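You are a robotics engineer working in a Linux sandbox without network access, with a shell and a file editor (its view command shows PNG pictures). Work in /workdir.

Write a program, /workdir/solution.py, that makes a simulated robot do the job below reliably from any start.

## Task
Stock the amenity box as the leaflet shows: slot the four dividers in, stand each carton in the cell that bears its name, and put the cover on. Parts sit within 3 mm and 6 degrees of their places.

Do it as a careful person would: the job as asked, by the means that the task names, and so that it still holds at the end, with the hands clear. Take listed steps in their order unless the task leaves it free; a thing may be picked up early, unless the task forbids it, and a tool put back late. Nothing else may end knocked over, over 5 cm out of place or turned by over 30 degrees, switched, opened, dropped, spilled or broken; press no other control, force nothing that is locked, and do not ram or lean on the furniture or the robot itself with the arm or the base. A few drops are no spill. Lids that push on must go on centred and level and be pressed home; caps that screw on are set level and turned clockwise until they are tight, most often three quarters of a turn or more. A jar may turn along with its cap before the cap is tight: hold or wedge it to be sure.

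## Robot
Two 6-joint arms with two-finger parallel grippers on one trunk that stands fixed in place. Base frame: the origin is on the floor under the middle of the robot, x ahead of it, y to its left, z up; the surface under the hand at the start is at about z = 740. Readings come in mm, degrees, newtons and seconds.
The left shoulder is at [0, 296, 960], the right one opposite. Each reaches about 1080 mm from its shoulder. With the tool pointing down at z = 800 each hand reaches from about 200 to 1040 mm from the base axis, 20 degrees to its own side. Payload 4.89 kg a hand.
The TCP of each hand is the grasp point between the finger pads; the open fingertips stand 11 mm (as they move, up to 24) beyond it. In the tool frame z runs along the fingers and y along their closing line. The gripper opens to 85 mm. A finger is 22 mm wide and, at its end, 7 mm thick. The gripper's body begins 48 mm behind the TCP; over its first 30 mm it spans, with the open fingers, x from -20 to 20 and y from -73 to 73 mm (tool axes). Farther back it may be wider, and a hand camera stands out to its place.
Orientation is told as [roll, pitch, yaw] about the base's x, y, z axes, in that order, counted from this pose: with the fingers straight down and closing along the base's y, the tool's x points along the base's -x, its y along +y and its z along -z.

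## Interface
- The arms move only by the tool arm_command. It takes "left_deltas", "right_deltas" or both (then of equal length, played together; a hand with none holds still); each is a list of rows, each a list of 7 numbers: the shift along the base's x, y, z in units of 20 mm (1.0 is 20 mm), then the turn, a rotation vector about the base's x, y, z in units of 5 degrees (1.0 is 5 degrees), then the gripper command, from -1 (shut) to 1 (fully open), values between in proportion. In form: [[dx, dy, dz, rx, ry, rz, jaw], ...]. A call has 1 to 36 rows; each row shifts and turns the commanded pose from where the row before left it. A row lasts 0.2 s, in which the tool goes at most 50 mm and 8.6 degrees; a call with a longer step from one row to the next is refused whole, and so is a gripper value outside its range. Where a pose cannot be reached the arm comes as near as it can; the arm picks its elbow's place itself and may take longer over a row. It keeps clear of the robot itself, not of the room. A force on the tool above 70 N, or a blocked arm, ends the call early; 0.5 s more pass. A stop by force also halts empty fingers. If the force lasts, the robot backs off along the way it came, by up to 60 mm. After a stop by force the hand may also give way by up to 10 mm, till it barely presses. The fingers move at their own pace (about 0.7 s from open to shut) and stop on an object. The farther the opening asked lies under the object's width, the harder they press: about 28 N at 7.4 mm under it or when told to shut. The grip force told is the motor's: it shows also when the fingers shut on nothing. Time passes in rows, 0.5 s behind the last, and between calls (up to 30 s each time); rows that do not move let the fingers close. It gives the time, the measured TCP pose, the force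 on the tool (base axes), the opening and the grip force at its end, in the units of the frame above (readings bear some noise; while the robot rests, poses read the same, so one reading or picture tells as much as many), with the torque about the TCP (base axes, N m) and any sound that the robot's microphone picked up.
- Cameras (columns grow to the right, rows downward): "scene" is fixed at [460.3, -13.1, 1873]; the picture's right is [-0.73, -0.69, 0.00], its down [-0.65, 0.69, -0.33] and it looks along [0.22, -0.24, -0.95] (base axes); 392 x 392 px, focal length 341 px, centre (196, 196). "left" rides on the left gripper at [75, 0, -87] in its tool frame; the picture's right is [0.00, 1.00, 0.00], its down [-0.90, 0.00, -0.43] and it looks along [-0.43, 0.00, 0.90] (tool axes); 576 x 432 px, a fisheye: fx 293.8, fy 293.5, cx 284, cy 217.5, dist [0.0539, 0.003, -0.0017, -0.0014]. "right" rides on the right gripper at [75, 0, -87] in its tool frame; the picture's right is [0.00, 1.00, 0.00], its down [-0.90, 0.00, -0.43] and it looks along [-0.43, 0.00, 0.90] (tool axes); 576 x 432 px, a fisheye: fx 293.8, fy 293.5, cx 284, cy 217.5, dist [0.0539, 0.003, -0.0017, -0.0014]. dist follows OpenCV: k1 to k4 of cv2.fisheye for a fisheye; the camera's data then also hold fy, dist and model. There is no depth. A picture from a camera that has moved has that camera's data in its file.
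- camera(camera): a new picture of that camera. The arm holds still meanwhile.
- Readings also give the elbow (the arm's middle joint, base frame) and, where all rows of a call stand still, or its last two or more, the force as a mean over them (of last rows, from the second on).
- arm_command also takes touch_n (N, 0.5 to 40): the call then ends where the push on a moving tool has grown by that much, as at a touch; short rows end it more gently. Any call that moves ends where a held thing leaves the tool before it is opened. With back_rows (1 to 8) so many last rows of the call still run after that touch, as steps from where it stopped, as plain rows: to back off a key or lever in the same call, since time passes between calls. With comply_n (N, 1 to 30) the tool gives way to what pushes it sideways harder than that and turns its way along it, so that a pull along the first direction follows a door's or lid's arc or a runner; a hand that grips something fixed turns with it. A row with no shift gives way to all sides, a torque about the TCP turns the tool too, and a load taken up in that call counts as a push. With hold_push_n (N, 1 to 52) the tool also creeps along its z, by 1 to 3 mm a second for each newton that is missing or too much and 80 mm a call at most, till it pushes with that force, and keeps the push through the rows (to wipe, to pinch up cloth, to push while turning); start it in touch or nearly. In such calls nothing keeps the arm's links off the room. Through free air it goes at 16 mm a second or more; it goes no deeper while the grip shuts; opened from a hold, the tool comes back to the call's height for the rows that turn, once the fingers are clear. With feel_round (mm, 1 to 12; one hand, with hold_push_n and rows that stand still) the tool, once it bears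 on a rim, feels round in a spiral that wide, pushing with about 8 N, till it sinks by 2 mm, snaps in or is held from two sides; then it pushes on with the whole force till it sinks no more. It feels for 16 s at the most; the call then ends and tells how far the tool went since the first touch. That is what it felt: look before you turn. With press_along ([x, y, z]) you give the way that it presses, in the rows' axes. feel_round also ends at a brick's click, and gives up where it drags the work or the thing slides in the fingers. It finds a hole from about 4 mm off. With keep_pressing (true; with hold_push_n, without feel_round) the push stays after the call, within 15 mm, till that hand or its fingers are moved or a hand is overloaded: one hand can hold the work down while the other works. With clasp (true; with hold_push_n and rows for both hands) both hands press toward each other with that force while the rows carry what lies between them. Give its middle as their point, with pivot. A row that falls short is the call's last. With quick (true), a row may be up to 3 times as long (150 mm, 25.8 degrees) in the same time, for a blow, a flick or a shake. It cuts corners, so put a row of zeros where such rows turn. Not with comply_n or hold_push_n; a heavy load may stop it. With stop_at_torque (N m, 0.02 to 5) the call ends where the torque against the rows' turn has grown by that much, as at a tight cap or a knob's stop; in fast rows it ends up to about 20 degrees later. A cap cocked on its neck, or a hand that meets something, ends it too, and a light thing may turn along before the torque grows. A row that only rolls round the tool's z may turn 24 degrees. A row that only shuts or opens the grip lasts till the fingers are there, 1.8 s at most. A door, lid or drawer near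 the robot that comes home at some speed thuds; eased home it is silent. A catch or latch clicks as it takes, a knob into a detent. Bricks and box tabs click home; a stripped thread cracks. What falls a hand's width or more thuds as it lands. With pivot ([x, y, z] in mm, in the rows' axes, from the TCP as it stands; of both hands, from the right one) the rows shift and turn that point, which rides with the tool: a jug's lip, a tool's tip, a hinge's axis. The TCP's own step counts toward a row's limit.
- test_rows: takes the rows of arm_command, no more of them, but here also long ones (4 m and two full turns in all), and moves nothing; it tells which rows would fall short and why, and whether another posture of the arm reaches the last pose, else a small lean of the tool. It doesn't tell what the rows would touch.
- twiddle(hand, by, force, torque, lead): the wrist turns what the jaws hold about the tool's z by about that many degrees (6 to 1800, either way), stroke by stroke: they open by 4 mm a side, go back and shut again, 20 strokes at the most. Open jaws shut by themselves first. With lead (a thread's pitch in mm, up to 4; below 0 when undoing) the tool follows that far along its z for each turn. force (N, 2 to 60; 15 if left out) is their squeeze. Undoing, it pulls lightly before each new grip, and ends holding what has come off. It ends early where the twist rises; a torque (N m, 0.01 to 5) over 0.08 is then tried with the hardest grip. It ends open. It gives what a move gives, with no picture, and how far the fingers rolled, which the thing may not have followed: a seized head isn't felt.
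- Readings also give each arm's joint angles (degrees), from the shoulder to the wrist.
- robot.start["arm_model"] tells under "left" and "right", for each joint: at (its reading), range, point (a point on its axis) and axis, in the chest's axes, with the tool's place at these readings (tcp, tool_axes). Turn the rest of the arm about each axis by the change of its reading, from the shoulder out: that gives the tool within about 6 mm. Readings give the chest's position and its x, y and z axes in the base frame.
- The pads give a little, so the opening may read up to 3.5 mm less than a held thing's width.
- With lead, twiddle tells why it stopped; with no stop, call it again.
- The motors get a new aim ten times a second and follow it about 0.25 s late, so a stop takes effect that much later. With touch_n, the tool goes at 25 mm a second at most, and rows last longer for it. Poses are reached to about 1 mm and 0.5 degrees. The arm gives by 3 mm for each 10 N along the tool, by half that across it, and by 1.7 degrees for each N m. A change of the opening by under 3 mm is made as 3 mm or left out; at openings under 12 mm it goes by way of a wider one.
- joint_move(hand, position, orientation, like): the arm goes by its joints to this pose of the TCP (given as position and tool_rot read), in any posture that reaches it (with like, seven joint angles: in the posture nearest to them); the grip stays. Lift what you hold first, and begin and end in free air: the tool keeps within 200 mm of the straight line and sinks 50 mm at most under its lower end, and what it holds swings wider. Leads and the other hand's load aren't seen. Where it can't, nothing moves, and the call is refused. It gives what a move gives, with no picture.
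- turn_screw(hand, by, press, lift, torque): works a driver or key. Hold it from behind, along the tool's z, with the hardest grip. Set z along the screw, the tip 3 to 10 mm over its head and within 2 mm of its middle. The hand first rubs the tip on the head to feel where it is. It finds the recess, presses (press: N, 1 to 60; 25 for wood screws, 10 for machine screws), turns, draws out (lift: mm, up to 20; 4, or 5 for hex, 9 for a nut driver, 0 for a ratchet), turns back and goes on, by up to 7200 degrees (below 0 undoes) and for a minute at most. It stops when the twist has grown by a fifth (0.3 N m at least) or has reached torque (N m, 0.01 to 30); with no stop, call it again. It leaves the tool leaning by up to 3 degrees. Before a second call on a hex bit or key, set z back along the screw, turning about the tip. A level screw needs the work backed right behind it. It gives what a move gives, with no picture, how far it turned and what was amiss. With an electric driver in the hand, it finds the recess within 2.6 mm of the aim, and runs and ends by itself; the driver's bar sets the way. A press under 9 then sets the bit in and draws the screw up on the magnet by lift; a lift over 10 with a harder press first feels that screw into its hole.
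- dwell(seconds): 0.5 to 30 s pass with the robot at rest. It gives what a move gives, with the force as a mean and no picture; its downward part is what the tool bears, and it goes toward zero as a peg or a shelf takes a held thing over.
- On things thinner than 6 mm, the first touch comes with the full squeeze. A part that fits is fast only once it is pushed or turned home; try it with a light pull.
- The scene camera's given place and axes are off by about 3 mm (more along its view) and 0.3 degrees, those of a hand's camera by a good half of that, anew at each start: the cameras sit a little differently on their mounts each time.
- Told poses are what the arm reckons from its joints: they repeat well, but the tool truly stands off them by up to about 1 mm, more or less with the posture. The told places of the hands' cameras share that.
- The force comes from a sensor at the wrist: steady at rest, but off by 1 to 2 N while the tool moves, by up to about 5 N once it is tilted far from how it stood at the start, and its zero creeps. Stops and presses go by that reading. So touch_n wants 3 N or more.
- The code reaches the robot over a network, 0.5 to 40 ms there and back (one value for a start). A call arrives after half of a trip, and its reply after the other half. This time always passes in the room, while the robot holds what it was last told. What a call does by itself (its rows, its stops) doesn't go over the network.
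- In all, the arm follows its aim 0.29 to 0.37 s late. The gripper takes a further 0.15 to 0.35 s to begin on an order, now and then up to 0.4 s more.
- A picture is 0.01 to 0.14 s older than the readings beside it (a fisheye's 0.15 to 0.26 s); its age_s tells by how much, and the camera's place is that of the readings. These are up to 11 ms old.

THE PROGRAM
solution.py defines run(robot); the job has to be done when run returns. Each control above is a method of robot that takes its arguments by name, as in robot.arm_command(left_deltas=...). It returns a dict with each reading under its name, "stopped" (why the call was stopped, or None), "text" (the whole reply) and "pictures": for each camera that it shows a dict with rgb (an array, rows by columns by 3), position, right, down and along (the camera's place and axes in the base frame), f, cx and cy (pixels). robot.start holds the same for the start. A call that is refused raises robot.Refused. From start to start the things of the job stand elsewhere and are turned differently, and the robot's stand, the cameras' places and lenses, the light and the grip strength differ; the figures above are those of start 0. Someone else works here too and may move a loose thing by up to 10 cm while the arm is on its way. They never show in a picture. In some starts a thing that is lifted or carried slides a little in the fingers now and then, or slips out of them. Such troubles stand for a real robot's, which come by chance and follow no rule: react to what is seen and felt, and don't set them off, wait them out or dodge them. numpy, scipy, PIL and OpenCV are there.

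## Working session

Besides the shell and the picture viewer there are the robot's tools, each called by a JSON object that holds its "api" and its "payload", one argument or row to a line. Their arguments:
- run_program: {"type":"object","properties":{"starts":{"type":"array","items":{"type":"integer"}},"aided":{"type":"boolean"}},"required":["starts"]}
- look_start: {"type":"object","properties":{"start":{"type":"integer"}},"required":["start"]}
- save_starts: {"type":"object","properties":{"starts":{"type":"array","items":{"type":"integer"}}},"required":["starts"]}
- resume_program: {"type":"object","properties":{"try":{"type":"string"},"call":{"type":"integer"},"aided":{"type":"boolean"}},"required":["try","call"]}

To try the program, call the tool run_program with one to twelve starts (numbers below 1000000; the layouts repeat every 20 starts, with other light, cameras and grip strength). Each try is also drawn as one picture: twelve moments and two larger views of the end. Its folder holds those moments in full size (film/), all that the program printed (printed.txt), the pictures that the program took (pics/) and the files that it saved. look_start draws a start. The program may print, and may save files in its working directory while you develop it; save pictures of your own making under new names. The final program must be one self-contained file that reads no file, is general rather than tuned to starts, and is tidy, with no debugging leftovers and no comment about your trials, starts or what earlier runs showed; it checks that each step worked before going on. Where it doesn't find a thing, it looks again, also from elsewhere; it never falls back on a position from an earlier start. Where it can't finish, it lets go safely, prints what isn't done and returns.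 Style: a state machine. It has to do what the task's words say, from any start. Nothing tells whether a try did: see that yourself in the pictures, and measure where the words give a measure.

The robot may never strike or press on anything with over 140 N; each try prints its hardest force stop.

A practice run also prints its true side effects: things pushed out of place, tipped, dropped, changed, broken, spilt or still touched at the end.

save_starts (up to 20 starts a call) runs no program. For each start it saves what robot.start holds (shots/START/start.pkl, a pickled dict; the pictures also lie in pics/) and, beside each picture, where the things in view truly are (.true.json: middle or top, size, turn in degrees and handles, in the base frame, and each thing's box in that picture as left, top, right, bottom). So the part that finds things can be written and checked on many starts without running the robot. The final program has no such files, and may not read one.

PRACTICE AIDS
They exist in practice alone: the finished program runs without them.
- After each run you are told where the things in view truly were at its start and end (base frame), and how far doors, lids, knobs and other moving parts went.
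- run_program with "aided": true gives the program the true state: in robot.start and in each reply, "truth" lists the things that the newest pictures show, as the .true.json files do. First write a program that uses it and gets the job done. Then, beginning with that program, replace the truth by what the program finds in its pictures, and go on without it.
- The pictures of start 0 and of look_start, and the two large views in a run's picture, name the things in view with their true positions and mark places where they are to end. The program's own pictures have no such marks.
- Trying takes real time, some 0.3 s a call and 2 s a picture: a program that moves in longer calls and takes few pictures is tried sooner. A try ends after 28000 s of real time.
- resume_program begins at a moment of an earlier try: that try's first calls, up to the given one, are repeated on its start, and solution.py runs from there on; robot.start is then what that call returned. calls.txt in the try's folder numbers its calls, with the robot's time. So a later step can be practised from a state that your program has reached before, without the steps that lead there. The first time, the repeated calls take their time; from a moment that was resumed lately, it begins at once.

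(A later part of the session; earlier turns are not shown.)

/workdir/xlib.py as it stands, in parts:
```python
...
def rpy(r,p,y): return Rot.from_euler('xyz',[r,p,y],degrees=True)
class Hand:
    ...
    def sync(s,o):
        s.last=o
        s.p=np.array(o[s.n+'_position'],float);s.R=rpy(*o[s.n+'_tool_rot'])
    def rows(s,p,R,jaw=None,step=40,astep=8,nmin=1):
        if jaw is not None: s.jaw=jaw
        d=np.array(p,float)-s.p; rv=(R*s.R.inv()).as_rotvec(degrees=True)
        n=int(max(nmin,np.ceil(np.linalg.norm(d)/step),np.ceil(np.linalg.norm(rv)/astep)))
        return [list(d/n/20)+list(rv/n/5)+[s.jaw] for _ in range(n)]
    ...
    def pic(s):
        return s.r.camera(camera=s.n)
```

View /workdir/v/a.png

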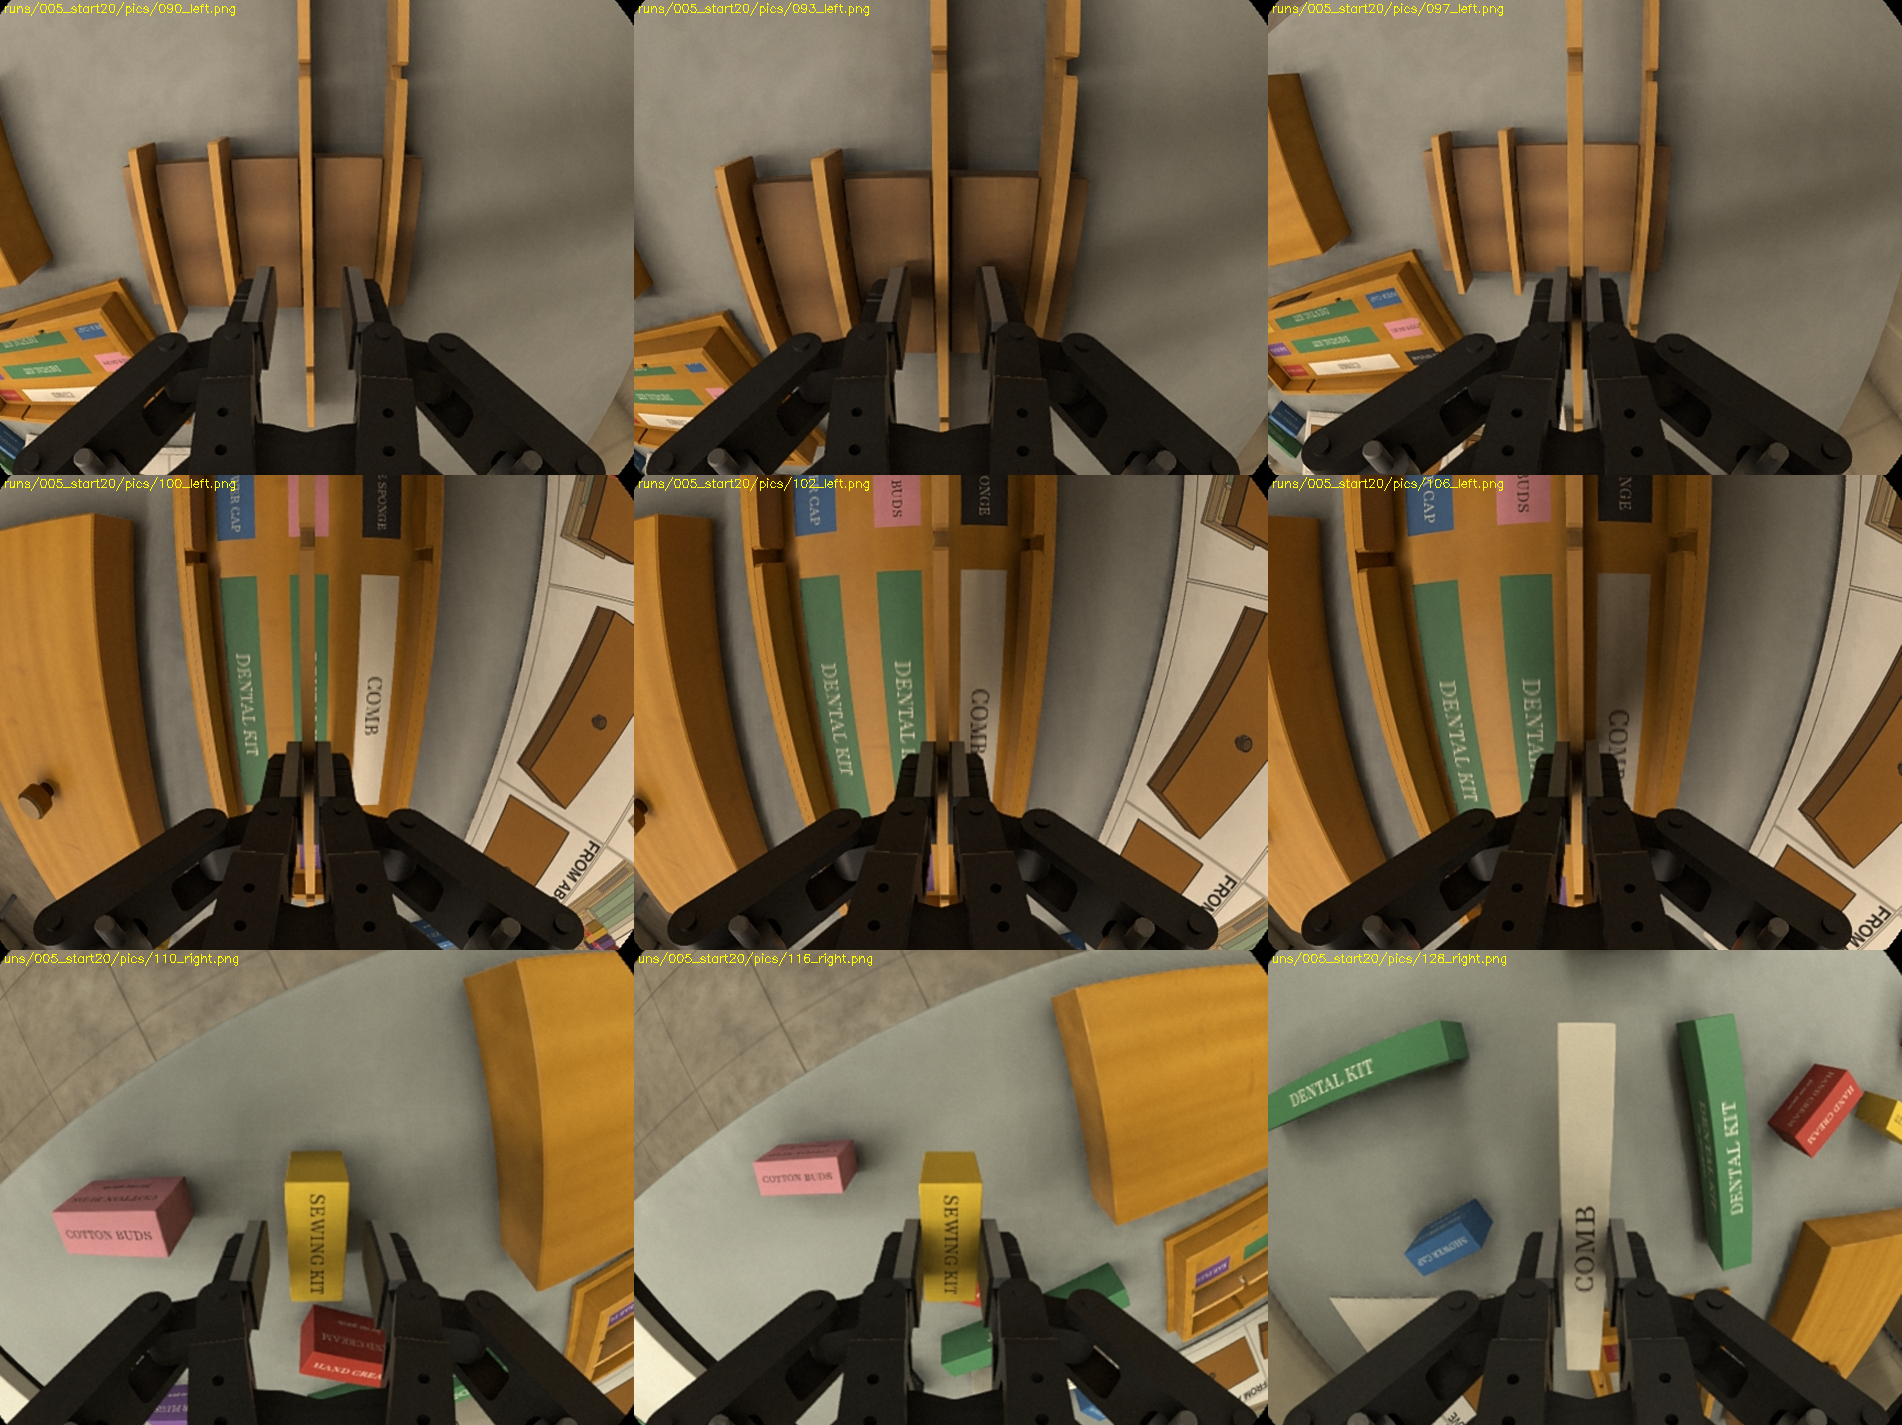

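```bash
cd /workdir; cat > x4.py <<'E'
def run(robot):
    rng=np.random.default_rng(0)
    U=np.array([20,20,20,5,5,5.])
    cp=np.array(robot.start['left_position']);cR=rpy(*robot.start['left_tool_rot'])
    log=[]
    def call(ds,tag,**kw):
        nonlocal cp,cR
        ds=np.array(ds,float)
        o=robot.arm_command(left_deltas=[list(d/U)+[-0.5] for d in ds],**kw)
        for d in ds: cp=cp+d[:3];cR=Rot.from_rotvec(d[3:],degrees=True)*cR
        e=np.r_[np.array(o['left_position'])-cp,(rpy(*o['left_tool_rot'])*cR.inv()).as_rotvec(degrees=True)]
        print(tag,len(ds),' '.join('%5.1f'%x for x in ds.sum(0)),'|',' '.join('%5.1f'%x for x in e))
    d=np.r_[np.array([740,0,900])-cp,0,0,-90];call([d/12]*12,'big')
    for i in range(8): call([[(-1)**i*2+rng.uniform(-.4,.4),0,0,0,0,0]],'x')
    for i in range(8): call([[0,(-1)**i*3+rng.uniform(-.4,.4),0,0,0,0]],'y')
    for i in range(8): call([[*rng.uniform(-.5,.5,2),(-1)**i*3,0,0,0]],'z+')
    for i in range(8): call([[0,0,0,0,0,(-1)**i*1+rng.uniform(-.3,.3)]],'yaw')
    for i in range(8): call([[0,0,0,*rng.uniform(-.3,.3,2),(-1)**i*1.5]],'yaw+')
    for i in range(8): call([[*rng.uniform(-.2,.2,2),(-1)**i*.5,0,0,0]]*6,'slow')
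    for i in range(8): call([[*rng.uniform(-.2,.2,2),(-1)**i*2,0,0,(-1)**i*.5]]*6+[[0]*6]*3,'slowhold')
    for i in range(6): call([[0,0,(-1)**i*1.5,0,0,0]]*16,'touch',touch_n=5)
    for i in range(6): call([[(-1)**i*30,(-1)**i*20,(-1)**i*10,0,0,0]]*3,'big')
    for i in range(6): call([[(-1)**i*30,(-1)**i*20,(-1)**i*10,0,0,0]]*3+[[0]*6]*4,'bighold')
E
cat xlib.py x4.py > solution.py
```

```text
(no output)
```

{"api": "run_program", "payload": {
  "starts": [21],
  "aided": true
}}

```text
start 21: the program ran to its end; ended at 121 s after 75 calls; force stops 0; side effects: none; picture: runs/006_start21/film.png
truly, at the start (base frame, mm): amenity box middle [712.0, 101.0, 755.0], turned 78.0 degrees; long divider middle [641.0, 449.0, 756.0], turned 9.0 degrees; short divider middle [655.0, 366.0, 756.0], turned 9.0 degrees; long divider middle [648.0, 407.0, 756.0], turned 9.0 degrees; short divider middle [662.0, 324.0, 756.0], turned 9.0 degrees; shower cap carton middle [566.0, -214.0, 757.0], turned -6.0 degrees; cotton buds carton middle [573.0, -316.0, 757.0], turned 42.0 degrees; shoe sponge carton middle [695.0, -369.0, 757.0], turned 174.0 degrees; dental kit carton middle [492.0, -202.0, 757.0], turned -93.0 degrees; dental kit carton middle [819.0, -254.0, 757.0], turned 32.0 degrees; comb carton middle [689.0, -224.0, 757.0], turned -97.0 degrees; sewing kit carton middle [587.0, -415.0, 757.0], turned 145.0 degrees; ear plugs carton middle [554.0, -121.0, 757.0], turned -31.0 degrees; hand cream carton middle [501.0, -335.0, 757.0], turned 115.0 degrees; bamboo cover middle [511.0, 101.0, 771.0], turned -90.0 degrees; divider stand middle [652.0, 387.0, 746.0], turned -81.0 degrees
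truly, at the end (base frame, mm): amenity box middle [712.0, 101.0, 755.0], turned 78.0 degrees; long divider middle [641.0, 449.0, 756.0], turned 9.0 degrees; short divider middle [655.0, 366.0, 756.0], turned 9.0 degrees; long divider middle [648.0, 407.0, 756.0], turned 9.0 degrees; short divider middle [662.0, 324.0, 756.0], turned 9.0 degrees; shower cap carton middle [566.0, -214.0, 757.0], turned -6.0 degrees; cotton buds carton middle [573.0, -316.0, 757.0], turned 42.0 degrees; shoe sponge carton middle [695.0, -369.0, 757.0], turned 174.0 degrees; dental kit carton middle [492.0, -202.0, 757.0], turned -93.0 degrees; dental kit carton middle [819.0, -254.0, 757.0], turned 32.0 degrees; comb carton middle [689.0, -224.0, 757.0], turned -97.0 degrees; sewing kit carton middle [587.0, -415.0, 757.0], turned 145.0 degrees; ear plugs carton middle [554.0, -121.0, 757.0], turned -31.0 degrees; hand cream carton middle [501.0, -335.0, 757.0], turned 115.0 degrees; bamboo cover middle [511.0, 101.0, 771.0], turned -90.0 degrees; leaflet middle [975.0, 80.0, 873.0], turned -86.0 degrees
1   0.2  -0.0
slow 6  -0.5   0.4   3.0   0.0   0.0   0.0 |   0.6   0.1  -0.3   0.1   0.2  -0.0
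slow 6  -0.7   1.1  -3.0   0.0   0.0   0.0 |  -0.1   0.4   0.3   0.1   0.2  -0.0
slow 6  -0.3  -0.9   3.0   0.0   0.0   0.0 |   0.2   0.6  -0.4   0.1   0.2  -0.0
slow 6   0.3   1.0  -3.0   0.0   0.0   0.0 |   0.7   0.3  -0.3   0.1   0.2  -0.0
slowhold 9  -0.1   1.1  12.0   0.0   0.0   3.0 |   0.9  -0.1   0.3   0.1   0.1  -0.0
slowhold 9  -0.0  -0.2 -12.0   0.0   0.0  -3.0 |   0.8   0.3  -0.4   0.1   0.2  -0.1
slowhold 9   0.3   1.2  12.0   0.0   0.0   3.0 |   0.6  -0.1  -0.1   0.1   0.1  -0.0
slowhold 9   1.1  -0.1 -12.0   0.0   0.0  -3.0 |  -0.1   0.8   0.6   0.1   0.1   0.1
slowhold 9   0.6  -0.0  12.0   0.0   0.0   3.0 |   0.6   0.7   0.1   0.1   0.1   0.1
slowhold 9   0.1   0.7 -12.0   0.0   0.0  -3.0 |   0.3  -0.1   0.2   0.1   0.1  -0.1
slowhold 9  -0.2   0.6  12.0   0.0   0.0   3.0 |   0.5   0.7   0.4  -0.0   0.1   0.1
slowhold 9   0.5   1.0 -12.0   0.0   0.0  -3.0 |   0.7   0.2  -0.1  -0.0   0.1   0.1
touch 16   0.0   0.0  24.0   0.0   0.0   0.0 |   1.2   0.9  -0.3  -0.0   0.1   0.1
touch 16   0.0   0.0 -24.0   0.0   0.0   0.0 |   0.9   0.6  -0.5  -0.0   0.1   0.1
touch 16   0.0   0.0  24.0   0.0   0.0   0.0 |   0.8   0.6   0.1  -0.0   0.1   0.1
touch 16   0.0   0.0 -24.0   0.0   0.0   0.0 |   0.7   0.6  -0.1  -0.0   0.1   0.1
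touch 16   0.0   0.0  24.0   0.0   0.0   0.0 |   0.6   0.5  -0.3  -0.0   0.1   0.1
touch 16   0.0   0.0 -24.0   0.0   0.0   0.0 |   0.3   0.3   0.0  -0.0   0.1   0.1
big 3  90.0  60.0  30.0   0.0   0.0   0.0 |   0.1   1.3  -0.2  -0.0   0.2  -0.0
big 3 -90.0 -60.0 -30.0   0.0   0.0   0.0 |   0.2   0.8   0.2   0.1   0.0   0.1
big 3  90.0  60.0  30.0   0.0   0.0   0.0 |   0.3   1.2  -0.8  -0.0   0.2  -0.0
big 3 -90.0 -60.0 -30.0   0.0   0.0   0.0 |   0.5   1.1   0.4   0.1   0.0   0.1
big 3  90.0  60.0  30.0   0.0   0.0   0.0 |   0.3   1.3   0.1  -0.0   0.2  -0.0
big 3 -90.0 -60.0 -30.0   0.0   0.0   0.0 |   0.2   1.2   0.4   0.1   0.0   0.1
bighold 7  90.0  60.0  30.0   0.0   0.0   0.0 |  -0.2   0.8  -0.5  -0.0   0.1   0.1
bighold 7 -90.0 -60.0 -30.0   0.0   0.0   0.0 |   0.3   0.8   0.0  -0.0   0.1   0.1
bighold 7  90.0  60.0  30.0   0.0   0.0   0.0 |   1.8   1.3  -0.2  -0.0   0.1   0.1
bighold 7 -90.0 -60.0 -30.0   0.0   0.0   0.0 |   0.7   1.5  -0.5  -0.0   0.1   0.1
bighold 7  90.0  60.0  30.0   0.0   0.0   0.0 |   0.7   0.4  -0.5  -0.0   0.1   0.1
bighold 7 -90.0 -60.0 -30.0   0.0   0.0   0.0 |   0.7   0.4   0.0  -0.0   0.1   0.1
```

```bash
cd /workdir; head -48 runs/*_start21/printed.txt
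```

```text
big 12 230.2 -233.0 -114.0   0.0   0.0 -90.0 |  -0.1  -0.0  -0.8   0.1   0.1   0.2
x 1   2.1   0.0   0.0   0.0   0.0   0.0 |  -0.2   0.6  -0.5   0.0  -0.1   0.2
x 1  -2.2   0.0   0.0   0.0   0.0   0.0 |   0.6   0.5  -0.7   0.0  -0.1   0.2
x 1   1.6   0.0   0.0   0.0   0.0   0.0 |   0.3   0.6  -0.5   0.0  -0.1   0.2
x 1  -2.4   0.0   0.0   0.0   0.0   0.0 |  -0.2   0.6  -0.8   0.0  -0.1   0.2
x 1   2.3   0.0   0.0   0.0   0.0   0.0 |   0.5   0.7  -0.4   0.0  -0.1   0.2
x 1  -1.7   0.0   0.0   0.0   0.0   0.0 |  -0.4   0.6   0.1   0.0  -0.1   0.2
x 1   2.1   0.0   0.0   0.0   0.0   0.0 |   0.1   0.8   0.2   0.0  -0.1   0.2
x 1  -1.8   0.0   0.0   0.0   0.0   0.0 |   0.6   0.3  -0.2   0.0  -0.1   0.2
y 1   0.0   3.0   0.0   0.0   0.0   0.0 |   0.4   0.3   0.2   0.0  -0.1   0.2
y 1   0.0  -2.7   0.0   0.0   0.0   0.0 |  -0.2   0.9   0.2   0.0  -0.1   0.2
y 1   0.0   3.3   0.0   0.0   0.0   0.0 |   0.2   0.9  -0.3   0.0  -0.1   0.2
y 1   0.0  -3.4   0.0   0.0   0.0   0.0 |   0.2   0.5  -0.2   0.0  -0.1   0.2
y 1   0.0   3.3   0.0   0.0   0.0   0.0 |   0.2   0.6  -0.1   0.0  -0.1   0.2
y 1   0.0  -3.4   0.0   0.0   0.0   0.0 |   0.1   0.1  -0.2   0.0  -0.1   0.2
y 1   0.0   3.2   0.0   0.0   0.0   0.0 |   0.1   0.4   0.1   0.0  -0.1   0.2
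y 1   0.0  -3.3   0.0   0.0   0.0   0.0 |  -0.2   0.4  -0.4   0.0  -0.1   0.2
z+ 1   0.4   0.0   3.0   0.0   0.0   0.0 |  -0.4  -0.0  -0.1   0.0  -0.1   0.2
z+ 1  -0.2  -0.1  -3.0   0.0   0.0   0.0 |  -0.3   0.1  -0.4   0.0  -0.1   0.2
z+ 1  -0.5  -0.4   3.0   0.0   0.0   0.0 |   0.4   0.4  -0.4   0.0  -0.1   0.2
z+ 1   0.2   0.1  -3.0   0.0   0.0   0.0 |  -0.1   0.4  -0.3   0.0  -0.1   0.2
z+ 1   0.1  -0.1   3.0   0.0   0.0   0.0 |   0.1   0.4  -0.3   0.0  -0.1   0.2
z+ 1   0.5   0.5  -3.0   0.0   0.0   0.0 |   0.1   0.6  -0.2   0.0  -0.1   0.2
z+ 1   0.2   0.2   3.0   0.0   0.0   0.0 |   0.0   0.4  -0.2   0.0  -0.1   0.2
z+ 1   0.2  -0.1  -3.0   0.0   0.0   0.0 |  -0.4   0.8  -0.2   0.0  -0.1   0.2
yaw 1   0.0   0.0   0.0   0.0   0.0   0.8 |  -0.4   0.7  -0.2   0.0  -0.1  -0.1
yaw 1   0.0   0.0   0.0   0.0   0.0  -0.9 |  -0.4   0.7  -0.3  -0.0  -0.1   0.1
yaw 1   0.0   0.0   0.0   0.0   0.0   1.0 |   0.0   0.4  -0.1   0.0  -0.1  -0.0
yaw 1   0.0   0.0   0.0   0.0   0.0  -1.1 |   0.0   0.4  -0.2  -0.0  -0.1   0.1
yaw 1   0.0   0.0   0.0   0.0   0.0   1.0 |   0.0   0.3  -0.2   0.0  -0.1   0.1
yaw 1   0.0   0.0   0.0   0.0   0.0  -0.8 |   0.0   0.3  -0.2  -0.0  -0.1  -0.1
yaw 1   0.0   0.0   0.0   0.0   0.0   1.3 |   0.0   0.3  -0.2   0.0  -0.1  -0.0
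yaw 1   0.0   0.0   0.0   0.0   0.0  -1.1 |  -0.1   0.3  -0.3   0.0   0.0   0.1
yaw+ 1   0.0   0.0   0.0   0.0  -0.1   1.5 |   0.0   0.1  -0.6  -0.0   0.1   0.1
yaw+ 1   0.0   0.0   0.0   0.1  -0.1  -1.5 |   0.0   0.2  -0.6  -0.1   0.2   0.1
yaw+ 1   0.0   0.0   0.0  -0.1   0.2   1.5 |   0.0   0.1  -0.6  -0.0  -0.0   0.2
yaw+ 1   0.0   0.0   0.0  -0.2   0.1  -1.5 |  -0.1   0.1  -0.6   0.1  -0.1   0.1
yaw+ 1   0.0   0.0   0.0  -0.2   0.2   1.5 |   0.2   0.3  -0.6   0.1  -0.0   0.1
yaw+ 1   0.0   0.0   0.0   0.2  -0.2  -1.5 |   0.2   0.2  -0.6  -0.1   0.0  -0.0
yaw+ 1   0.0   0.0   0.0   0.2  -0.3   1.5 |   0.0   0.1  -0.7  -0.0   0.0  -0.0
yaw+ 1   0.0   0.0   0.0  -0.1  -0.2  -1.5 |   0.0   0.1  -0.7   0.1   0.2  -0.0
slow 6  -0.1   0.7   3.0   0.0   0.0   0.0 |   0.3   0.5  -0.3   0.1   0.2  -0.0
slow 6  -0.6  -1.1  -3.0   0.0   0.0   0.0 |   0.7   0.2   0.2   0.1   0.2  -0.0
slow 6  -0.2  -0.7   3.0   0.0   0.0   0.0 |   0.3   0.5  -0.3   0.1   0.2  -0.0
slow 6  -1.0   0.2  -3.0   0.0   0.0   0.0 |   0.9  -0.1  -0.2   0.1   0.2  -0.0
slow 6  -0.5   0.4   3.0   0.0   0.0   0.0 |   0.6   0.1  -0.3   0.1   0.2  -0.0
slow 6  -0.7   1.1  -3.0   0.0   0.0   0.0 |  -0.1   0.4   0.3   0.1   0.2  -0.0
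slow 6  -0.3  -0.9   3.0   0.0   0.0   0.0 |   0.2   0.6  -0.4   0.1   0.2  -0.0
```

```bash
cd /workdir; cat > x5.py <<'E'
import json
def run(robot):
    L=Hand(robot,'left');Rr=Hand(robot,'right')
    truth={}
    def keep(o):
        for t in o['truth']: truth[(t['name'],tuple(t['centre']))]=t
    keep(robot.start)
    def both(pl,Rl,pr,R):
        n=max(len(L.rows(pl,Rl)),len(Rr.rows(pr,R)))
        o=robot.arm_command(left_deltas=L.rows(pl,Rl,nmin=n),right_deltas=Rr.rows(pr,R,nmin=n));L.sync(o);Rr.sync(o)
        keep(L.pic());keep(Rr.pic())
    both([450,250,1080],rpy(0,0,0),[450,-350,1080],rpy(0,0,0))
    both([680,200,1100],rpy(0,-15,0),[700,-350,1090],rpy(0,-15,0))
    json.dump(list(truth.values()),open('truth.json','w'))
E
cat xlib.py x5.py > solution.py
```

```text
(no output)
```

{"api": "run_program", "payload": {
  "starts": [100,101,102,103,104,105,106,107,108,109],
  "aided": true
}}

```text
start 100: the program ran to its end; ended at 4 s after 6 calls; force stops 0; side effects: none; picture: runs/007_start100/film.png
truly, at the start (base frame, mm): amenity box middle [786.0, -70.0, 755.0], turned -89.0 degrees; long divider middle [727.0, 268.0, 756.0], turned -15.0 degrees; short divider middle [706.0, 187.0, 756.0], turned -15.0 degrees; long divider middle [716.0, 228.0, 756.0], turned -15.0 degrees; short divider middle [695.0, 146.0, 756.0], turned -15.0 degrees; shower cap carton middle [928.0, -334.0, 757.0], turned 20.0 degrees; cotton buds carton middle [552.0, -454.0, 757.0], turned 68.0 degrees; shoe sponge carton middle [782.0, -510.0, 757.0], turned -4.0 degrees; dental kit carton middle [742.0, -368.0, 757.0], turned -83.0 degrees; dental kit carton middle [965.0, -454.0, 757.0], turned -178.0 degrees; comb carton middle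 [829.0, -368.0, 757.0], turned -99.0 degrees; sewing kit carton middle [591.0, -376.0, 757.0], turned -24.0 degrees; ear plugs carton middle [709.0, -538.0, 757.0], turned -93.0 degrees; hand cream carton middle [675.0, -391.0, 757.0], turned 45.0 degrees; bamboo cover middle [603.0, -120.0, 771.0], turned 85.0 degrees; divider stand middle [711.0, 207.0, 746.0], turned -105.0 degrees
truly, at the end (base frame, mm): amenity box middle [786.0, -70.0, 755.0], turned -89.0 degrees; long divider middle [727.0, 268.0, 756.0], turned -15.0 degrees; short divider middle [706.0, 187.0, 756.0], turned -15.0 degrees; long divider middle [716.0, 228.0, 756.0], turned -15.0 degrees; short divider middle [695.0, 146.0, 756.0], turned -15.0 degrees; shower cap carton middle [928.0, -334.0, 757.0], turned 20.0 degrees; cotton buds carton middle [552.0, -454.0, 757.0], turned 68.0 degrees; shoe sponge carton middle [782.0, -510.0, 757.0], turned -4.0 degrees; dental kit carton middle [742.0, -368.0, 757.0], turned -83.0 degrees; dental kit carton middle [965.0, -454.0, 757.0], turned -178.0 degrees; comb carton middle [829.0, -368.0, 757.0], turned -99.0 degrees; sewing kit carton middle [591.0, -376.0, 757.0], turned -24.0 degrees; ear plugs carton middle [709.0, -538.0, 757.0], turned -93.0 degrees; hand cream carton middle [675.0, -391.0, 757.0], turned 45.0 degrees; bamboo cover middle [603.0, -120.0, 771.0], turned 85.0 degrees; divider stand middle [711.0, 207.0, 746.0], turned -105.0 degrees

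start 101: the program ran to its end; ended at 4 s after 6 calls; force stops 0; side effects: none; picture: runs/007_start101/film.png
truly, at the start (base frame, mm): amenity box middle [712.0, 101.0, 755.0], turned 78.0 degrees; long divider middle [641.0, 449.0, 756.0], turned 9.0 degrees; short divider middle [655.0, 366.0, 756.0], turned 9.0 degrees; long divider middle [648.0, 407.0, 756.0], turned 9.0 degrees; short divider middle [662.0, 325.0, 756.0], turned 9.0 degrees; shower cap carton middle [566.0, -214.0, 757.0], turned -6.0 degrees; cotton buds carton middle [573.0, -316.0, 757.0], turned 42.0 degrees; shoe sponge carton middle [695.0, -369.0, 757.0], turned 174.0 degrees; dental kit carton middle [492.0, -202.0, 757.0], turned -93.0 degrees; dental kit carton middle [819.0, -253.0, 757.0], turned 32.0 degrees; comb carton middle [689.0, -224.0, 757.0], turned -97.0 degrees; sewing kit carton middle [587.0, -415.0, 757.0], turned 145.0 degrees; ear plugs carton middle [555.0, -121.0, 757.0], turned -31.0 degrees; hand cream carton middle [501.0, -335.0, 757.0], turned 115.0 degrees; bamboo cover middle [511.0, 101.0, 771.0], turned -90.0 degrees; divider stand middle [651.0, 387.0, 746.0], turned -81.0 degrees
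truly, at the end (base frame, mm): amenity box middle [712.0, 101.0, 755.0], turned 78.0 degrees; long divider middle [641.0, 449.0, 756.0], turned 9.0 degrees; short divider middle [655.0, 366.0, 756.0], turned 9.0 degrees; long divider middle [648.0, 407.0, 756.0], turned 9.0 degrees; short divider middle [662.0, 325.0, 756.0], turned 9.0 degrees; shower cap carton middle [566.0, -214.0, 757.0], turned -6.0 degrees; cotton buds carton middle [573.0, -316.0, 757.0], turned 42.0 degrees; shoe sponge carton middle [695.0, -369.0, 757.0], turned 174.0 degrees; dental kit carton middle [492.0, -202.0, 757.0], turned -93.0 degrees; dental kit carton middle [819.0, -253.0, 757.0], turned 32.0 degrees; comb carton middle [689.0, -224.0, 757.0], turned -97.0 degrees; sewing kit carton middle [587.0, -415.0, 757.0], turned 145.0 degrees; ear plugs carton middle [555.0, -121.0, 757.0], turned -31.0 degrees; hand cream carton middle [501.0, -335.0, 757.0], turned 115.0 degrees; bamboo cover middle [511.0, 101.0, 771.0], turned -90.0 degrees; divider stand middle [651.0, 387.0, 746.0], turned -81.0 degrees

start 102: the program ran to its end; ended at 5 s after 6 calls; force stops 0; side effects: none; picture: runs/007_start102/film.png
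truly, at the start (base frame, mm): amenity box middle [780.0, -91.0, 755.0], turned -91.0 degrees; long divider middle [714.0, 292.0, 756.0], turned 14.0 degrees; short divider middle [734.0, 210.0, 756.0], turned 14.0 degrees; long divider middle [724.0, 251.0, 756.0], turned 14.0 degrees; short divider middle [744.0, 169.0, 756.0], turned 14.0 degrees; shower cap carton middle [997.0, -355.0, 757.0], turned -77.0 degrees; cotton buds carton middle [534.0, -423.0, 757.0], turned -30.0 degrees; shoe sponge carton middle [643.0, -520.0, 757.0], turned -75.0 degrees; dental kit carton middle [722.0, -368.0, 757.0], turned -81.0 degrees; dental kit carton middle [890.0, -431.0, 757.0], turned -99.0 degrees; comb carton middle [816.0, -385.0, 757.0], turned -90.0 degrees; sewing kit carton middle [605.0, -445.0, 757.0], turned 95.0 degrees; ear plugs carton middle [556.0, -316.0, 757.0], turned 176.0 degrees; hand cream carton middle [726.0, -539.0, 757.0], turned -173.0 degrees; bamboo cover middle [614.0, -99.0, 771.0], turned -91.0 degrees; divider stand middle [729.0, 230.0, 746.0], turned -76.0 degrees
truly, at the end (base frame, mm): amenity box middle [780.0, -91.0, 755.0], turned -91.0 degrees; long divider middle [714.0, 292.0, 756.0], turned 14.0 degrees; short divider middle [734.0, 210.0, 756.0], turned 14.0 degrees; long divider middle [724.0, 251.0, 756.0], turned 14.0 degrees; short divider middle [744.0, 169.0, 756.0], turned 14.0 degrees; shower cap carton middle [997.0, -355.0, 757.0], turned -77.0 degrees; cotton buds carton middle [534.0, -423.0, 757.0], turned -30.0 degrees; shoe sponge carton middle [643.0, -520.0, 757.0], turned -75.0 degrees; dental kit carton middle [722.0, -368.0, 757.0], turned -81.0 degrees; dental kit carton middle [890.0,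 -431.0, 757.0], turned -99.0 degrees; comb carton middle [816.0, -385.0, 757.0], turned -90.0 degrees; sewing kit carton middle [605.0, -445.0, 757.0], turned 95.0 degrees; ear plugs carton middle [556.0, -316.0, 757.0], turned 176.0 degrees; hand cream carton middle [726.0, -539.0, 757.0], turned -173.0 degrees; bamboo cover middle [614.0, -99.0, 771.0], turned -91.0 degrees; divider stand middle [729.0, 230.0, 746.0], turned -76.0 degrees

start 103: the program ran to its end; ended at 4 s after 6 calls; force stops 0; side effects: none; picture: runs/007_start103/film.png
truly, at the start (base frame, mm): amenity box middle [590.0, -50.0, 755.0], turned -90.0 degrees; long divider middle [500.0, 302.0, 756.0], turned -2.0 degrees; short divider middle [497.0, 218.0, 756.0], turned -2.0 degrees; long divider middle [498.0, 260.0, 756.0], turned -2.0 degrees; short divider middle [496.0, 177.0, 756.0], turned -2.0 degrees; shower cap carton middle [627.0, -250.0, 757.0], turned -9.0 degrees; cotton buds carton middle [360.0, -480.0, 757.0], turned 4.0 degrees; shoe sponge carton middle [394.0, -389.0, 757.0], turned -76.0 degrees; dental kit carton middle [404.0, -278.0, 757.0], turned -6.0 degrees; dental kit carton middle [722.0, -143.0, 757.0], turned 86.0 degrees; comb carton middle [553.0, -367.0, 757.0], turned 33.0 degrees; sewing kit carton middle [438.0, -519.0, 757.0], turned -103.0 degrees; ear plugs carton middle [743.0, -288.0, 757.0], turned 2.0 degrees; hand cream carton middle [732.0, -474.0, 757.0], turned 49.0 degrees; bamboo cover middle [422.0, -31.0, 771.0], turned -95.0 degrees; leaflet middle [883.0, -44.0, 873.0], turned -87.0 degrees
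truly, at the end (base frame, mm): amenity box middle [590.0, -50.0, 755.0], turned -90.0 degrees; long divider middle [500.0, 302.0, 756.0], turned -2.0 degrees; short divider middle [497.0, 218.0, 756.0], turned -2.0 degrees; long divider middle [498.0, 260.0, 756.0], turned -2.0 degrees; short divider middle [496.0, 177.0, 756.0], turned -2.0 degrees; shower cap carton middle [627.0, -250.0, 757.0], turned -9.0 degrees; cotton buds carton middle [360.0, -480.0, 757.0], turned 4.0 degrees; shoe sponge carton middle [394.0, -389.0, 757.0], turned -76.0 degrees; dental kit carton middle [404.0, -278.0, 757.0], turned -6.0 degrees; dental kit carton middle [722.0, -143.0, 757.0], turned 86.0 degrees; comb carton middle [553.0, -367.0, 757.0], turned 33.0 degrees; sewing kit carton middle [438.0, -519.0, 757.0], turned -103.0 degrees; ear plugs carton middle [743.0, -288.0, 757.0], turned 2.0 degrees; hand cream carton middle [732.0, -474.0, 757.0], turned 49.0 degrees; bamboo cover middle [422.0, -31.0, 771.0], turned -95.0 degrees; divider stand middle [498.0, 239.0, 746.0], turned -92.0 degrees

start 104: the program ran to its end; ended at 4 s after 6 calls; force stops 0; side effects: none; picture: runs/007_start104/film.png
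truly, at the start (base frame, mm): amenity box middle [794.0, -4.0, 755.0], turned -91.0 degrees; long divider middle [675.0, 353.0, 756.0], turned 23.0 degrees; short divider middle [707.0, 275.0, 756.0], turned 23.0 degrees; long divider middle [691.0, 314.0, 756.0], turned 23.0 degrees; short divider middle [723.0, 237.0, 756.0], turned 23.0 degrees; shower cap carton middle [608.0, -255.0, 757.0], turned 82.0 degrees; cotton buds carton middle [966.0, -247.0, 757.0], turned -87.0 degrees; shoe sponge carton middle [674.0, -254.0, 757.0], turned -90.0 degrees; dental kit carton middle [949.0, -394.0, 757.0], turned -59.0 degrees; dental kit carton middle [851.0, -409.0, 757.0], turned 100.0 degrees; comb carton middle [910.0, -83.0, 757.0], turned 92.0 degrees; sewing kit carton middle [642.0, -360.0, 757.0], turned 144.0 degrees; ear plugs carton middle [753.0, -410.0, 757.0], turned 113.0 degrees; hand cream carton middle [668.0, -547.0, 757.0], turned -141.0 degrees; bamboo cover middle [602.0, 1.0, 771.0], turned -94.0 degrees; divider stand middle [699.0, 295.0, 746.0], turned -67.0 degrees
truly, at the end (base frame, mm): amenity box middle [794.0, -4.0, 755.0], turned -91.0 degrees; long divider middle [675.0, 353.0, 756.0], turned 23.0 degrees; short divider middle [707.0, 275.0, 756.0], turned 23.0 degrees; long divider middle [691.0, 314.0, 756.0], turned 23.0 degrees; short divider middle [723.0, 237.0, 756.0], turned 23.0 degrees; shower cap carton middle [608.0, -255.0, 757.0], turned 82.0 degrees; cotton buds carton middle [966.0, -247.0, 757.0], turned -87.0 degrees; shoe sponge carton middle [674.0, -254.0, 757.0], turned -90.0 degrees; dental kit carton middle [949.0, -394.0, 757.0], turned -59.0 degrees; dental kit carton middle [851.0, -409.0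, 757.0], turned 100.0 degrees; comb carton middle [910.0, -83.0, 757.0], turned 92.0 degrees; sewing kit carton middle [642.0, -360.0, 757.0], turned 144.0 degrees; ear plugs carton middle [753.0, -410.0, 757.0], turned 113.0 degrees; hand cream carton middle [668.0, -547.0, 757.0], turned -141.0 degrees; bamboo cover middle [602.0, 1.0, 771.0], turned -94.0 degrees; divider stand middle [699.0, 295.0, 746.0], turned -67.0 degrees

start 105: the program ran to its end; ended at 5 s after 6 calls; force stops 0; side effects: none; picture: runs/007_start105/film.png
truly, at the start (base frame, mm): amenity box middle [739.0, 92.0, 755.0], turned -93.0 degrees; long divider middle [778.0, 515.0, 756.0], turned 3.0 degrees; short divider middle [782.0, 431.0, 756.0], turned 3.0 degrees; long divider middle [780.0, 473.0, 756.0], turned 3.0 degrees; short divider middle [784.0, 389.0, 756.0], turned 3.0 degrees; shower cap carton middle [869.0, 12.0, 757.0], turned -164.0 degrees; cotton buds carton middle [577.0, -324.0, 757.0], turned -78.0 degrees; shoe sponge carton middle [560.0, -435.0, 757.0], turned 60.0 degrees; dental kit carton middle [738.0, -405.0, 757.0], turned 53.0 degrees; dental kit carton middle [881.0, -224.0, 757.0], turned 82.0 degrees; comb carton middle [742.0, -244.0, 757.0], turned -170.0 degrees; sewing kit carton middle [504.0, -309.0, 757.0], turned -148.0 degrees; ear plugs carton middle [594.0, -203.0, 757.0], turned -43.0 degrees; hand cream carton middle [484.0, -116.0, 757.0], turned -72.0 degrees; bamboo cover middle [535.0, 171.0, 771.0], turned -90.0 degrees
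truly, at the end (base frame, mm): amenity box middle [739.0, 92.0, 755.0], turned -93.0 degrees; long divider middle [778.0, 515.0, 756.0], turned 3.0 degrees; short divider middle [782.0, 431.0, 756.0], turned 3.0 degrees; long divider middle [780.0, 473.0, 756.0], turned 3.0 degrees; short divider middle [784.0, 389.0, 756.0], turned 3.0 degrees; shower cap carton middle [869.0, 12.0, 757.0], turned -164.0 degrees; cotton buds carton middle [577.0, -324.0, 757.0], turned -78.0 degrees; shoe sponge carton middle [560.0, -435.0, 757.0], turned 60.0 degrees; dental kit carton middle [738.0, -405.0, 757.0], turned 53.0 degrees; dental kit carton middle [881.0, -224.0, 757.0], turned 82.0 degrees; comb carton middle [742.0, -244.0, 757.0], turned -170.0 degrees; sewing kit carton middle [504.0, -309.0, 757.0], turned -148.0 degrees; ear plugs carton middle [594.0, -203.0, 757.0], turned -43.0 degrees; hand cream carton middle [484.0, -116.0, 757.0], turned -72.0 degrees; bamboo cover middle [535.0, 171.0, 771.0], turned -90.0 degrees; divider stand middle [781.0, 452.0, 746.0], turned -87.0 degrees

start 106: the program ran to its end; ended at 4 s after 6 calls; force stops 0; side effects: none; picture: runs/007_start106/film.png
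truly, at the start (base frame, mm): amenity box middle [759.0, 74.0, 755.0], turned 102.0 degrees; long divider middle [754.0, 466.0, 756.0], turned -9.0 degrees; short divider middle [740.0, 383.0, 756.0], turned -9.0 degrees; long divider middle [747.0, 424.0, 756.0], turned -9.0 degrees; short divider middle [733.0, 341.0, 756.0], turned -9.0 degrees; shower cap carton middle [662.0, -397.0, 757.0], turned 125.0 degrees; cotton buds carton middle [522.0, -452.0, 757.0], turned -111.0 degrees; shoe sponge carton middle [512.0, -304.0, 757.0], turned 21.0 degrees; dental kit carton middle [968.0, -210.0, 757.0], turned -104.0 degrees; dental kit carton middle [748.0, -190.0, 757.0], turned 47.0 degrees; comb carton middle [754.0, -387.0, 757.0], turned -69.0 degrees; sewing kit carton middle [595.0, -138.0, 757.0], turned -164.0 degrees; ear plugs carton middle [600.0, -326.0, 757.0], turned -78.0 degrees; hand cream carton middle [604.0, -205.0, 757.0], turned 39.0 degrees; bamboo cover middle [543.0, 89.0, 771.0], turned -89.0 degrees
truly, at the end (base frame, mm): amenity box middle [759.0, 74.0, 755.0], turned 102.0 degrees; long divider middle [754.0, 466.0, 756.0], turned -9.0 degrees; short divider middle [740.0, 383.0, 756.0], turned -9.0 degrees; long divider middle [747.0, 424.0, 756.0], turned -9.0 degrees; short divider middle [733.0, 341.0, 756.0], turned -9.0 degrees; shower cap carton middle [662.0, -397.0, 757.0], turned 125.0 degrees; cotton buds carton middle [522.0, -452.0, 757.0], turned -111.0 degrees; shoe sponge carton middle [512.0, -304.0, 757.0], turned 21.0 degrees; dental kit carton middle [968.0, -210.0, 757.0], turned -104.0 degrees; dental kit carton middle [748.0, -190.0, 757.0], turned 47.0 degrees; comb carton middle [754.0, -387.0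, 757.0], turned -69.0 degrees; sewing kit carton middle [595.0, -138.0, 757.0], turned -164.0 degrees; ear plugs carton middle [600.0, -326.0, 757.0], turned -78.0 degrees; hand cream carton middle [604.0, -205.0, 757.0], turned 39.0 degrees; bamboo cover middle [543.0, 89.0, 771.0], turned -89.0 degrees; divider stand middle [743.0, 404.0, 746.0], turned -99.0 degrees

start 107: the program ran to its end; ended at 5 s after 6 calls; force stops 0; side effects: none; picture: runs/007_start107/film.png
truly, at the start (base frame, mm): amenity box middle [603.0, 128.0, 755.0], turned -97.0 degrees; long divider middle [563.0, 514.0, 756.0], turned -7.0 degrees; short divider middle [553.0, 430.0, 756.0], turned -7.0 degrees; long divider middle [558.0, 472.0, 756.0], turned -7.0 degrees; short divider middle [548.0, 389.0, 756.0], turned -7.0 degrees; shower cap carton middle [363.0, -161.0, 757.0], turned 149.0 degrees; cotton buds carton middle [505.0, -216.0, 757.0], turned -59.0 degrees; shoe sponge carton middle [615.0, -396.0, 757.0], turned 89.0 degrees; dental kit carton middle [752.0, -267.0, 757.0], turned -75.0 degrees; dental kit carton middle [640.0, -181.0, 757.0], turned -89.0 degrees; comb carton middle [582.0, -166.0, 757.0], turned -95.0 degrees; sewing kit carton middle [394.0, -324.0, 757.0], turned 72.0 degrees; ear plugs carton middle [532.0, -335.0, 757.0], turned 24.0 degrees; hand cream carton middle [440.0, -212.0, 757.0], turned -76.0 degrees; bamboo cover middle [393.0, 86.0, 771.0], turned -93.0 degrees; leaflet middle [885.0, 191.0, 873.0], turned -84.0 degrees
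truly, at the end (base frame, mm): amenity box middle [603.0, 128.0, 755.0], turned -97.0 degrees; long divider middle [563.0, 514.0, 756.0], turned -7.0 degrees; short divider middle [553.0, 430.0, 756.0], turned -7.0 degrees; long divider middle [558.0, 472.0, 756.0], turned -7.0 degrees; short divider middle [548.0, 389.0, 756.0], turned -7.0 degrees; shower cap carton middle [363.0, -161.0, 757.0], turned 149.0 degrees; cotton buds carton middle [505.0, -216.0, 757.0], turned -59.0 degrees; shoe sponge carton middle [615.0, -396.0, 757.0], turned 89.0 degrees; dental kit carton middle [752.0, -267.0, 757.0], turned -75.0 degrees; dental kit carton middle [640.0, -181.0, 757.0], turned -89.0 degrees; comb carton middle [582.0, -166.0, 757.0], turned -95.0 degrees; sewing kit carton middle [394.0, -324.0, 757.0], turned 72.0 degrees; ear plugs carton middle [532.0, -335.0, 757.0], turned 24.0 degrees; hand cream carton middle [440.0, -212.0, 757.0], turned -76.0 degrees; bamboo cover middle [393.0, 86.0, 771.0], turned -93.0 degrees; leaflet middle [885.0, 191.0, 873.0], turned -84.0 degrees

start 108: the program ran to its end; ended at 4 s after 6 calls; force stops 0; side effects: none; picture: runs/007_start108/film.png
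truly, at the start (base frame, mm): amenity box middle [707.0, -63.0, 755.0], turned 82.0 degrees; long divider middle [744.0, 307.0, 756.0], turned -2.0 degrees; short divider middle [741.0, 223.0, 756.0], turned -2.0 degrees; long divider middle [743.0, 265.0, 756.0], turned -2.0 degrees; short divider middle [740.0, 181.0, 756.0], turned -2.0 degrees; shower cap carton middle [463.0, -284.0, 757.0], turned -101.0 degrees; cotton buds carton middle [554.0, -285.0, 757.0], turned -104.0 degrees; shoe sponge carton middle [558.0, -398.0, 757.0], turned 146.0 degrees; dental kit carton middle [707.0, -393.0, 757.0], turned -2.0 degrees; dental kit carton middle [796.0, -309.0, 757.0], turned 167.0 degrees; comb carton middle [680.0, -533.0, 757.0], turned 23.0 degrees; sewing kit carton middle [556.0, -475.0, 757.0], turned 149.0 degrees; ear plugs carton middle [653.0, -309.0, 757.0], turned 74.0 degrees; hand cream carton middle [446.0, -451.0, 757.0], turned -81.0 degrees; bamboo cover middle [514.0, -25.0, 771.0], turned -94.0 degrees; divider stand middle [742.0, 244.0, 746.0], turned -92.0 degrees
truly, at the end (base frame, mm): amenity box middle [707.0, -63.0, 755.0], turned 82.0 degrees; long divider middle [744.0, 307.0, 756.0], turned -2.0 degrees; short divider middle [741.0, 223.0, 756.0], turned -2.0 degrees; long divider middle [743.0, 265.0, 756.0], turned -2.0 degrees; short divider middle [740.0, 181.0, 756.0], turned -2.0 degrees; shower cap carton middle [463.0, -284.0, 757.0], turned -101.0 degrees; cotton buds carton middle [554.0, -285.0, 757.0], turned -104.0 degrees; shoe sponge carton middle [558.0, -398.0, 757.0], turned 146.0 degrees; dental kit carton middle [707.0, -393.0, 757.0], turned -2.0 degrees; dental kit carton middle [796.0, -309.0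, 757.0], turned 167.0 degrees; comb carton middle [680.0, -533.0, 757.0], turned 23.0 degrees; sewing kit carton middle [556.0, -475.0, 757.0], turned 149.0 degrees; ear plugs carton middle [653.0, -309.0, 757.0], turned 74.0 degrees; hand cream carton middle [446.0, -451.0, 757.0], turned -81.0 degrees; bamboo cover middle [514.0, -25.0, 771.0], turned -94.0 degrees; divider stand middle [742.0, 244.0, 746.0], turned -92.0 degrees

start 109: the program ran to its end; ended at 4 s after 6 calls; force stops 0; side effects: none; picture: runs/007_start109/film.png
truly, at the start (base frame, mm): amenity box middle [633.0, 8.0, 755.0], turned -88.0 degrees; long divider middle [583.0, 364.0, 756.0], turned -3.0 degrees; short divider middle [578.0, 280.0, 756.0], turned -3.0 degrees; long divider middle [581.0, 322.0, 756.0], turned -3.0 degrees; short divider middle [576.0, 238.0, 756.0], turned -3.0 degrees; shower cap carton middle [467.0, -331.0, 757.0], turned -73.0 degrees; cotton buds carton middle [383.0, -314.0, 757.0], turned 153.0 degrees; shoe sponge carton middle [421.0, -423.0, 757.0], turned 31.0 degrees; dental kit carton middle [543.0, -282.0, 757.0], turned -89.0 degrees; dental kit carton middle [685.0, -349.0, 757.0], turned -69.0 degrees; comb carton middle [599.0, -281.0, 757.0], turned -85.0 degrees; sewing kit carton middle [538.0, -457.0, 757.0], turned 160.0 degrees; ear plugs carton middle [506.0, -151.0, 757.0], turned -102.0 degrees; hand cream carton middle [422.0, -484.0, 757.0], turned 168.0 degrees; bamboo cover middle [395.0, -16.0, 771.0], turned -87.0 degrees; leaflet middle [845.0, -124.0, 873.0], turned -90.0 degrees
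truly, at the end (base frame, mm): amenity box middle [633.0, 8.0, 755.0], turned -88.0 degrees; long divider middle [583.0, 364.0, 756.0], turned -3.0 degrees; short divider middle [578.0, 280.0, 756.0], turned -3.0 degrees; long divider middle [581.0, 322.0, 756.0], turned -3.0 degrees; short divider middle [576.0, 238.0, 756.0], turned -3.0 degrees; shower cap carton middle [467.0, -331.0, 757.0], turned -73.0 degrees; cotton buds carton middle [383.0, -314.0, 757.0], turned 153.0 degrees; shoe sponge carton middle [421.0, -423.0, 757.0], turned 31.0 degrees; dental kit carton middle [543.0, -282.0, 757.0], turned -89.0 degrees; dental kit carton middle [685.0, -349.0, 757.0], turned -69.0 degrees; comb carton middle [599.0, -281.0, 757.0], turned -85.0 degrees; sewing kit carton middle [538.0, -457.0, 757.0], turned 160.0 degrees; ear plugs carton middle [506.0, -151.0, 757.0], turned -102.0 degrees; hand cream carton middle [422.0, -484.0, 757.0], turned 168.0 degrees; bamboo cover middle [395.0, -16.0, 771.0], turned -87.0 degrees; leaflet middle [845.0, -124.0, 873.0], turned -90.0 degrees
```

```bash
cd /workdir; ls runs runs/*_start100
```

```text
runs:
002_start0
003_start0
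005_start20
006_start21
007_start100
007_start101
007_start102
007_start103
007_start104
007_start105
007_start106
007_start107
007_start108
007_start109

runs/007_start100:
calls.txt
film
film.png
pics
printed.txt
solution.py
truth.json
```

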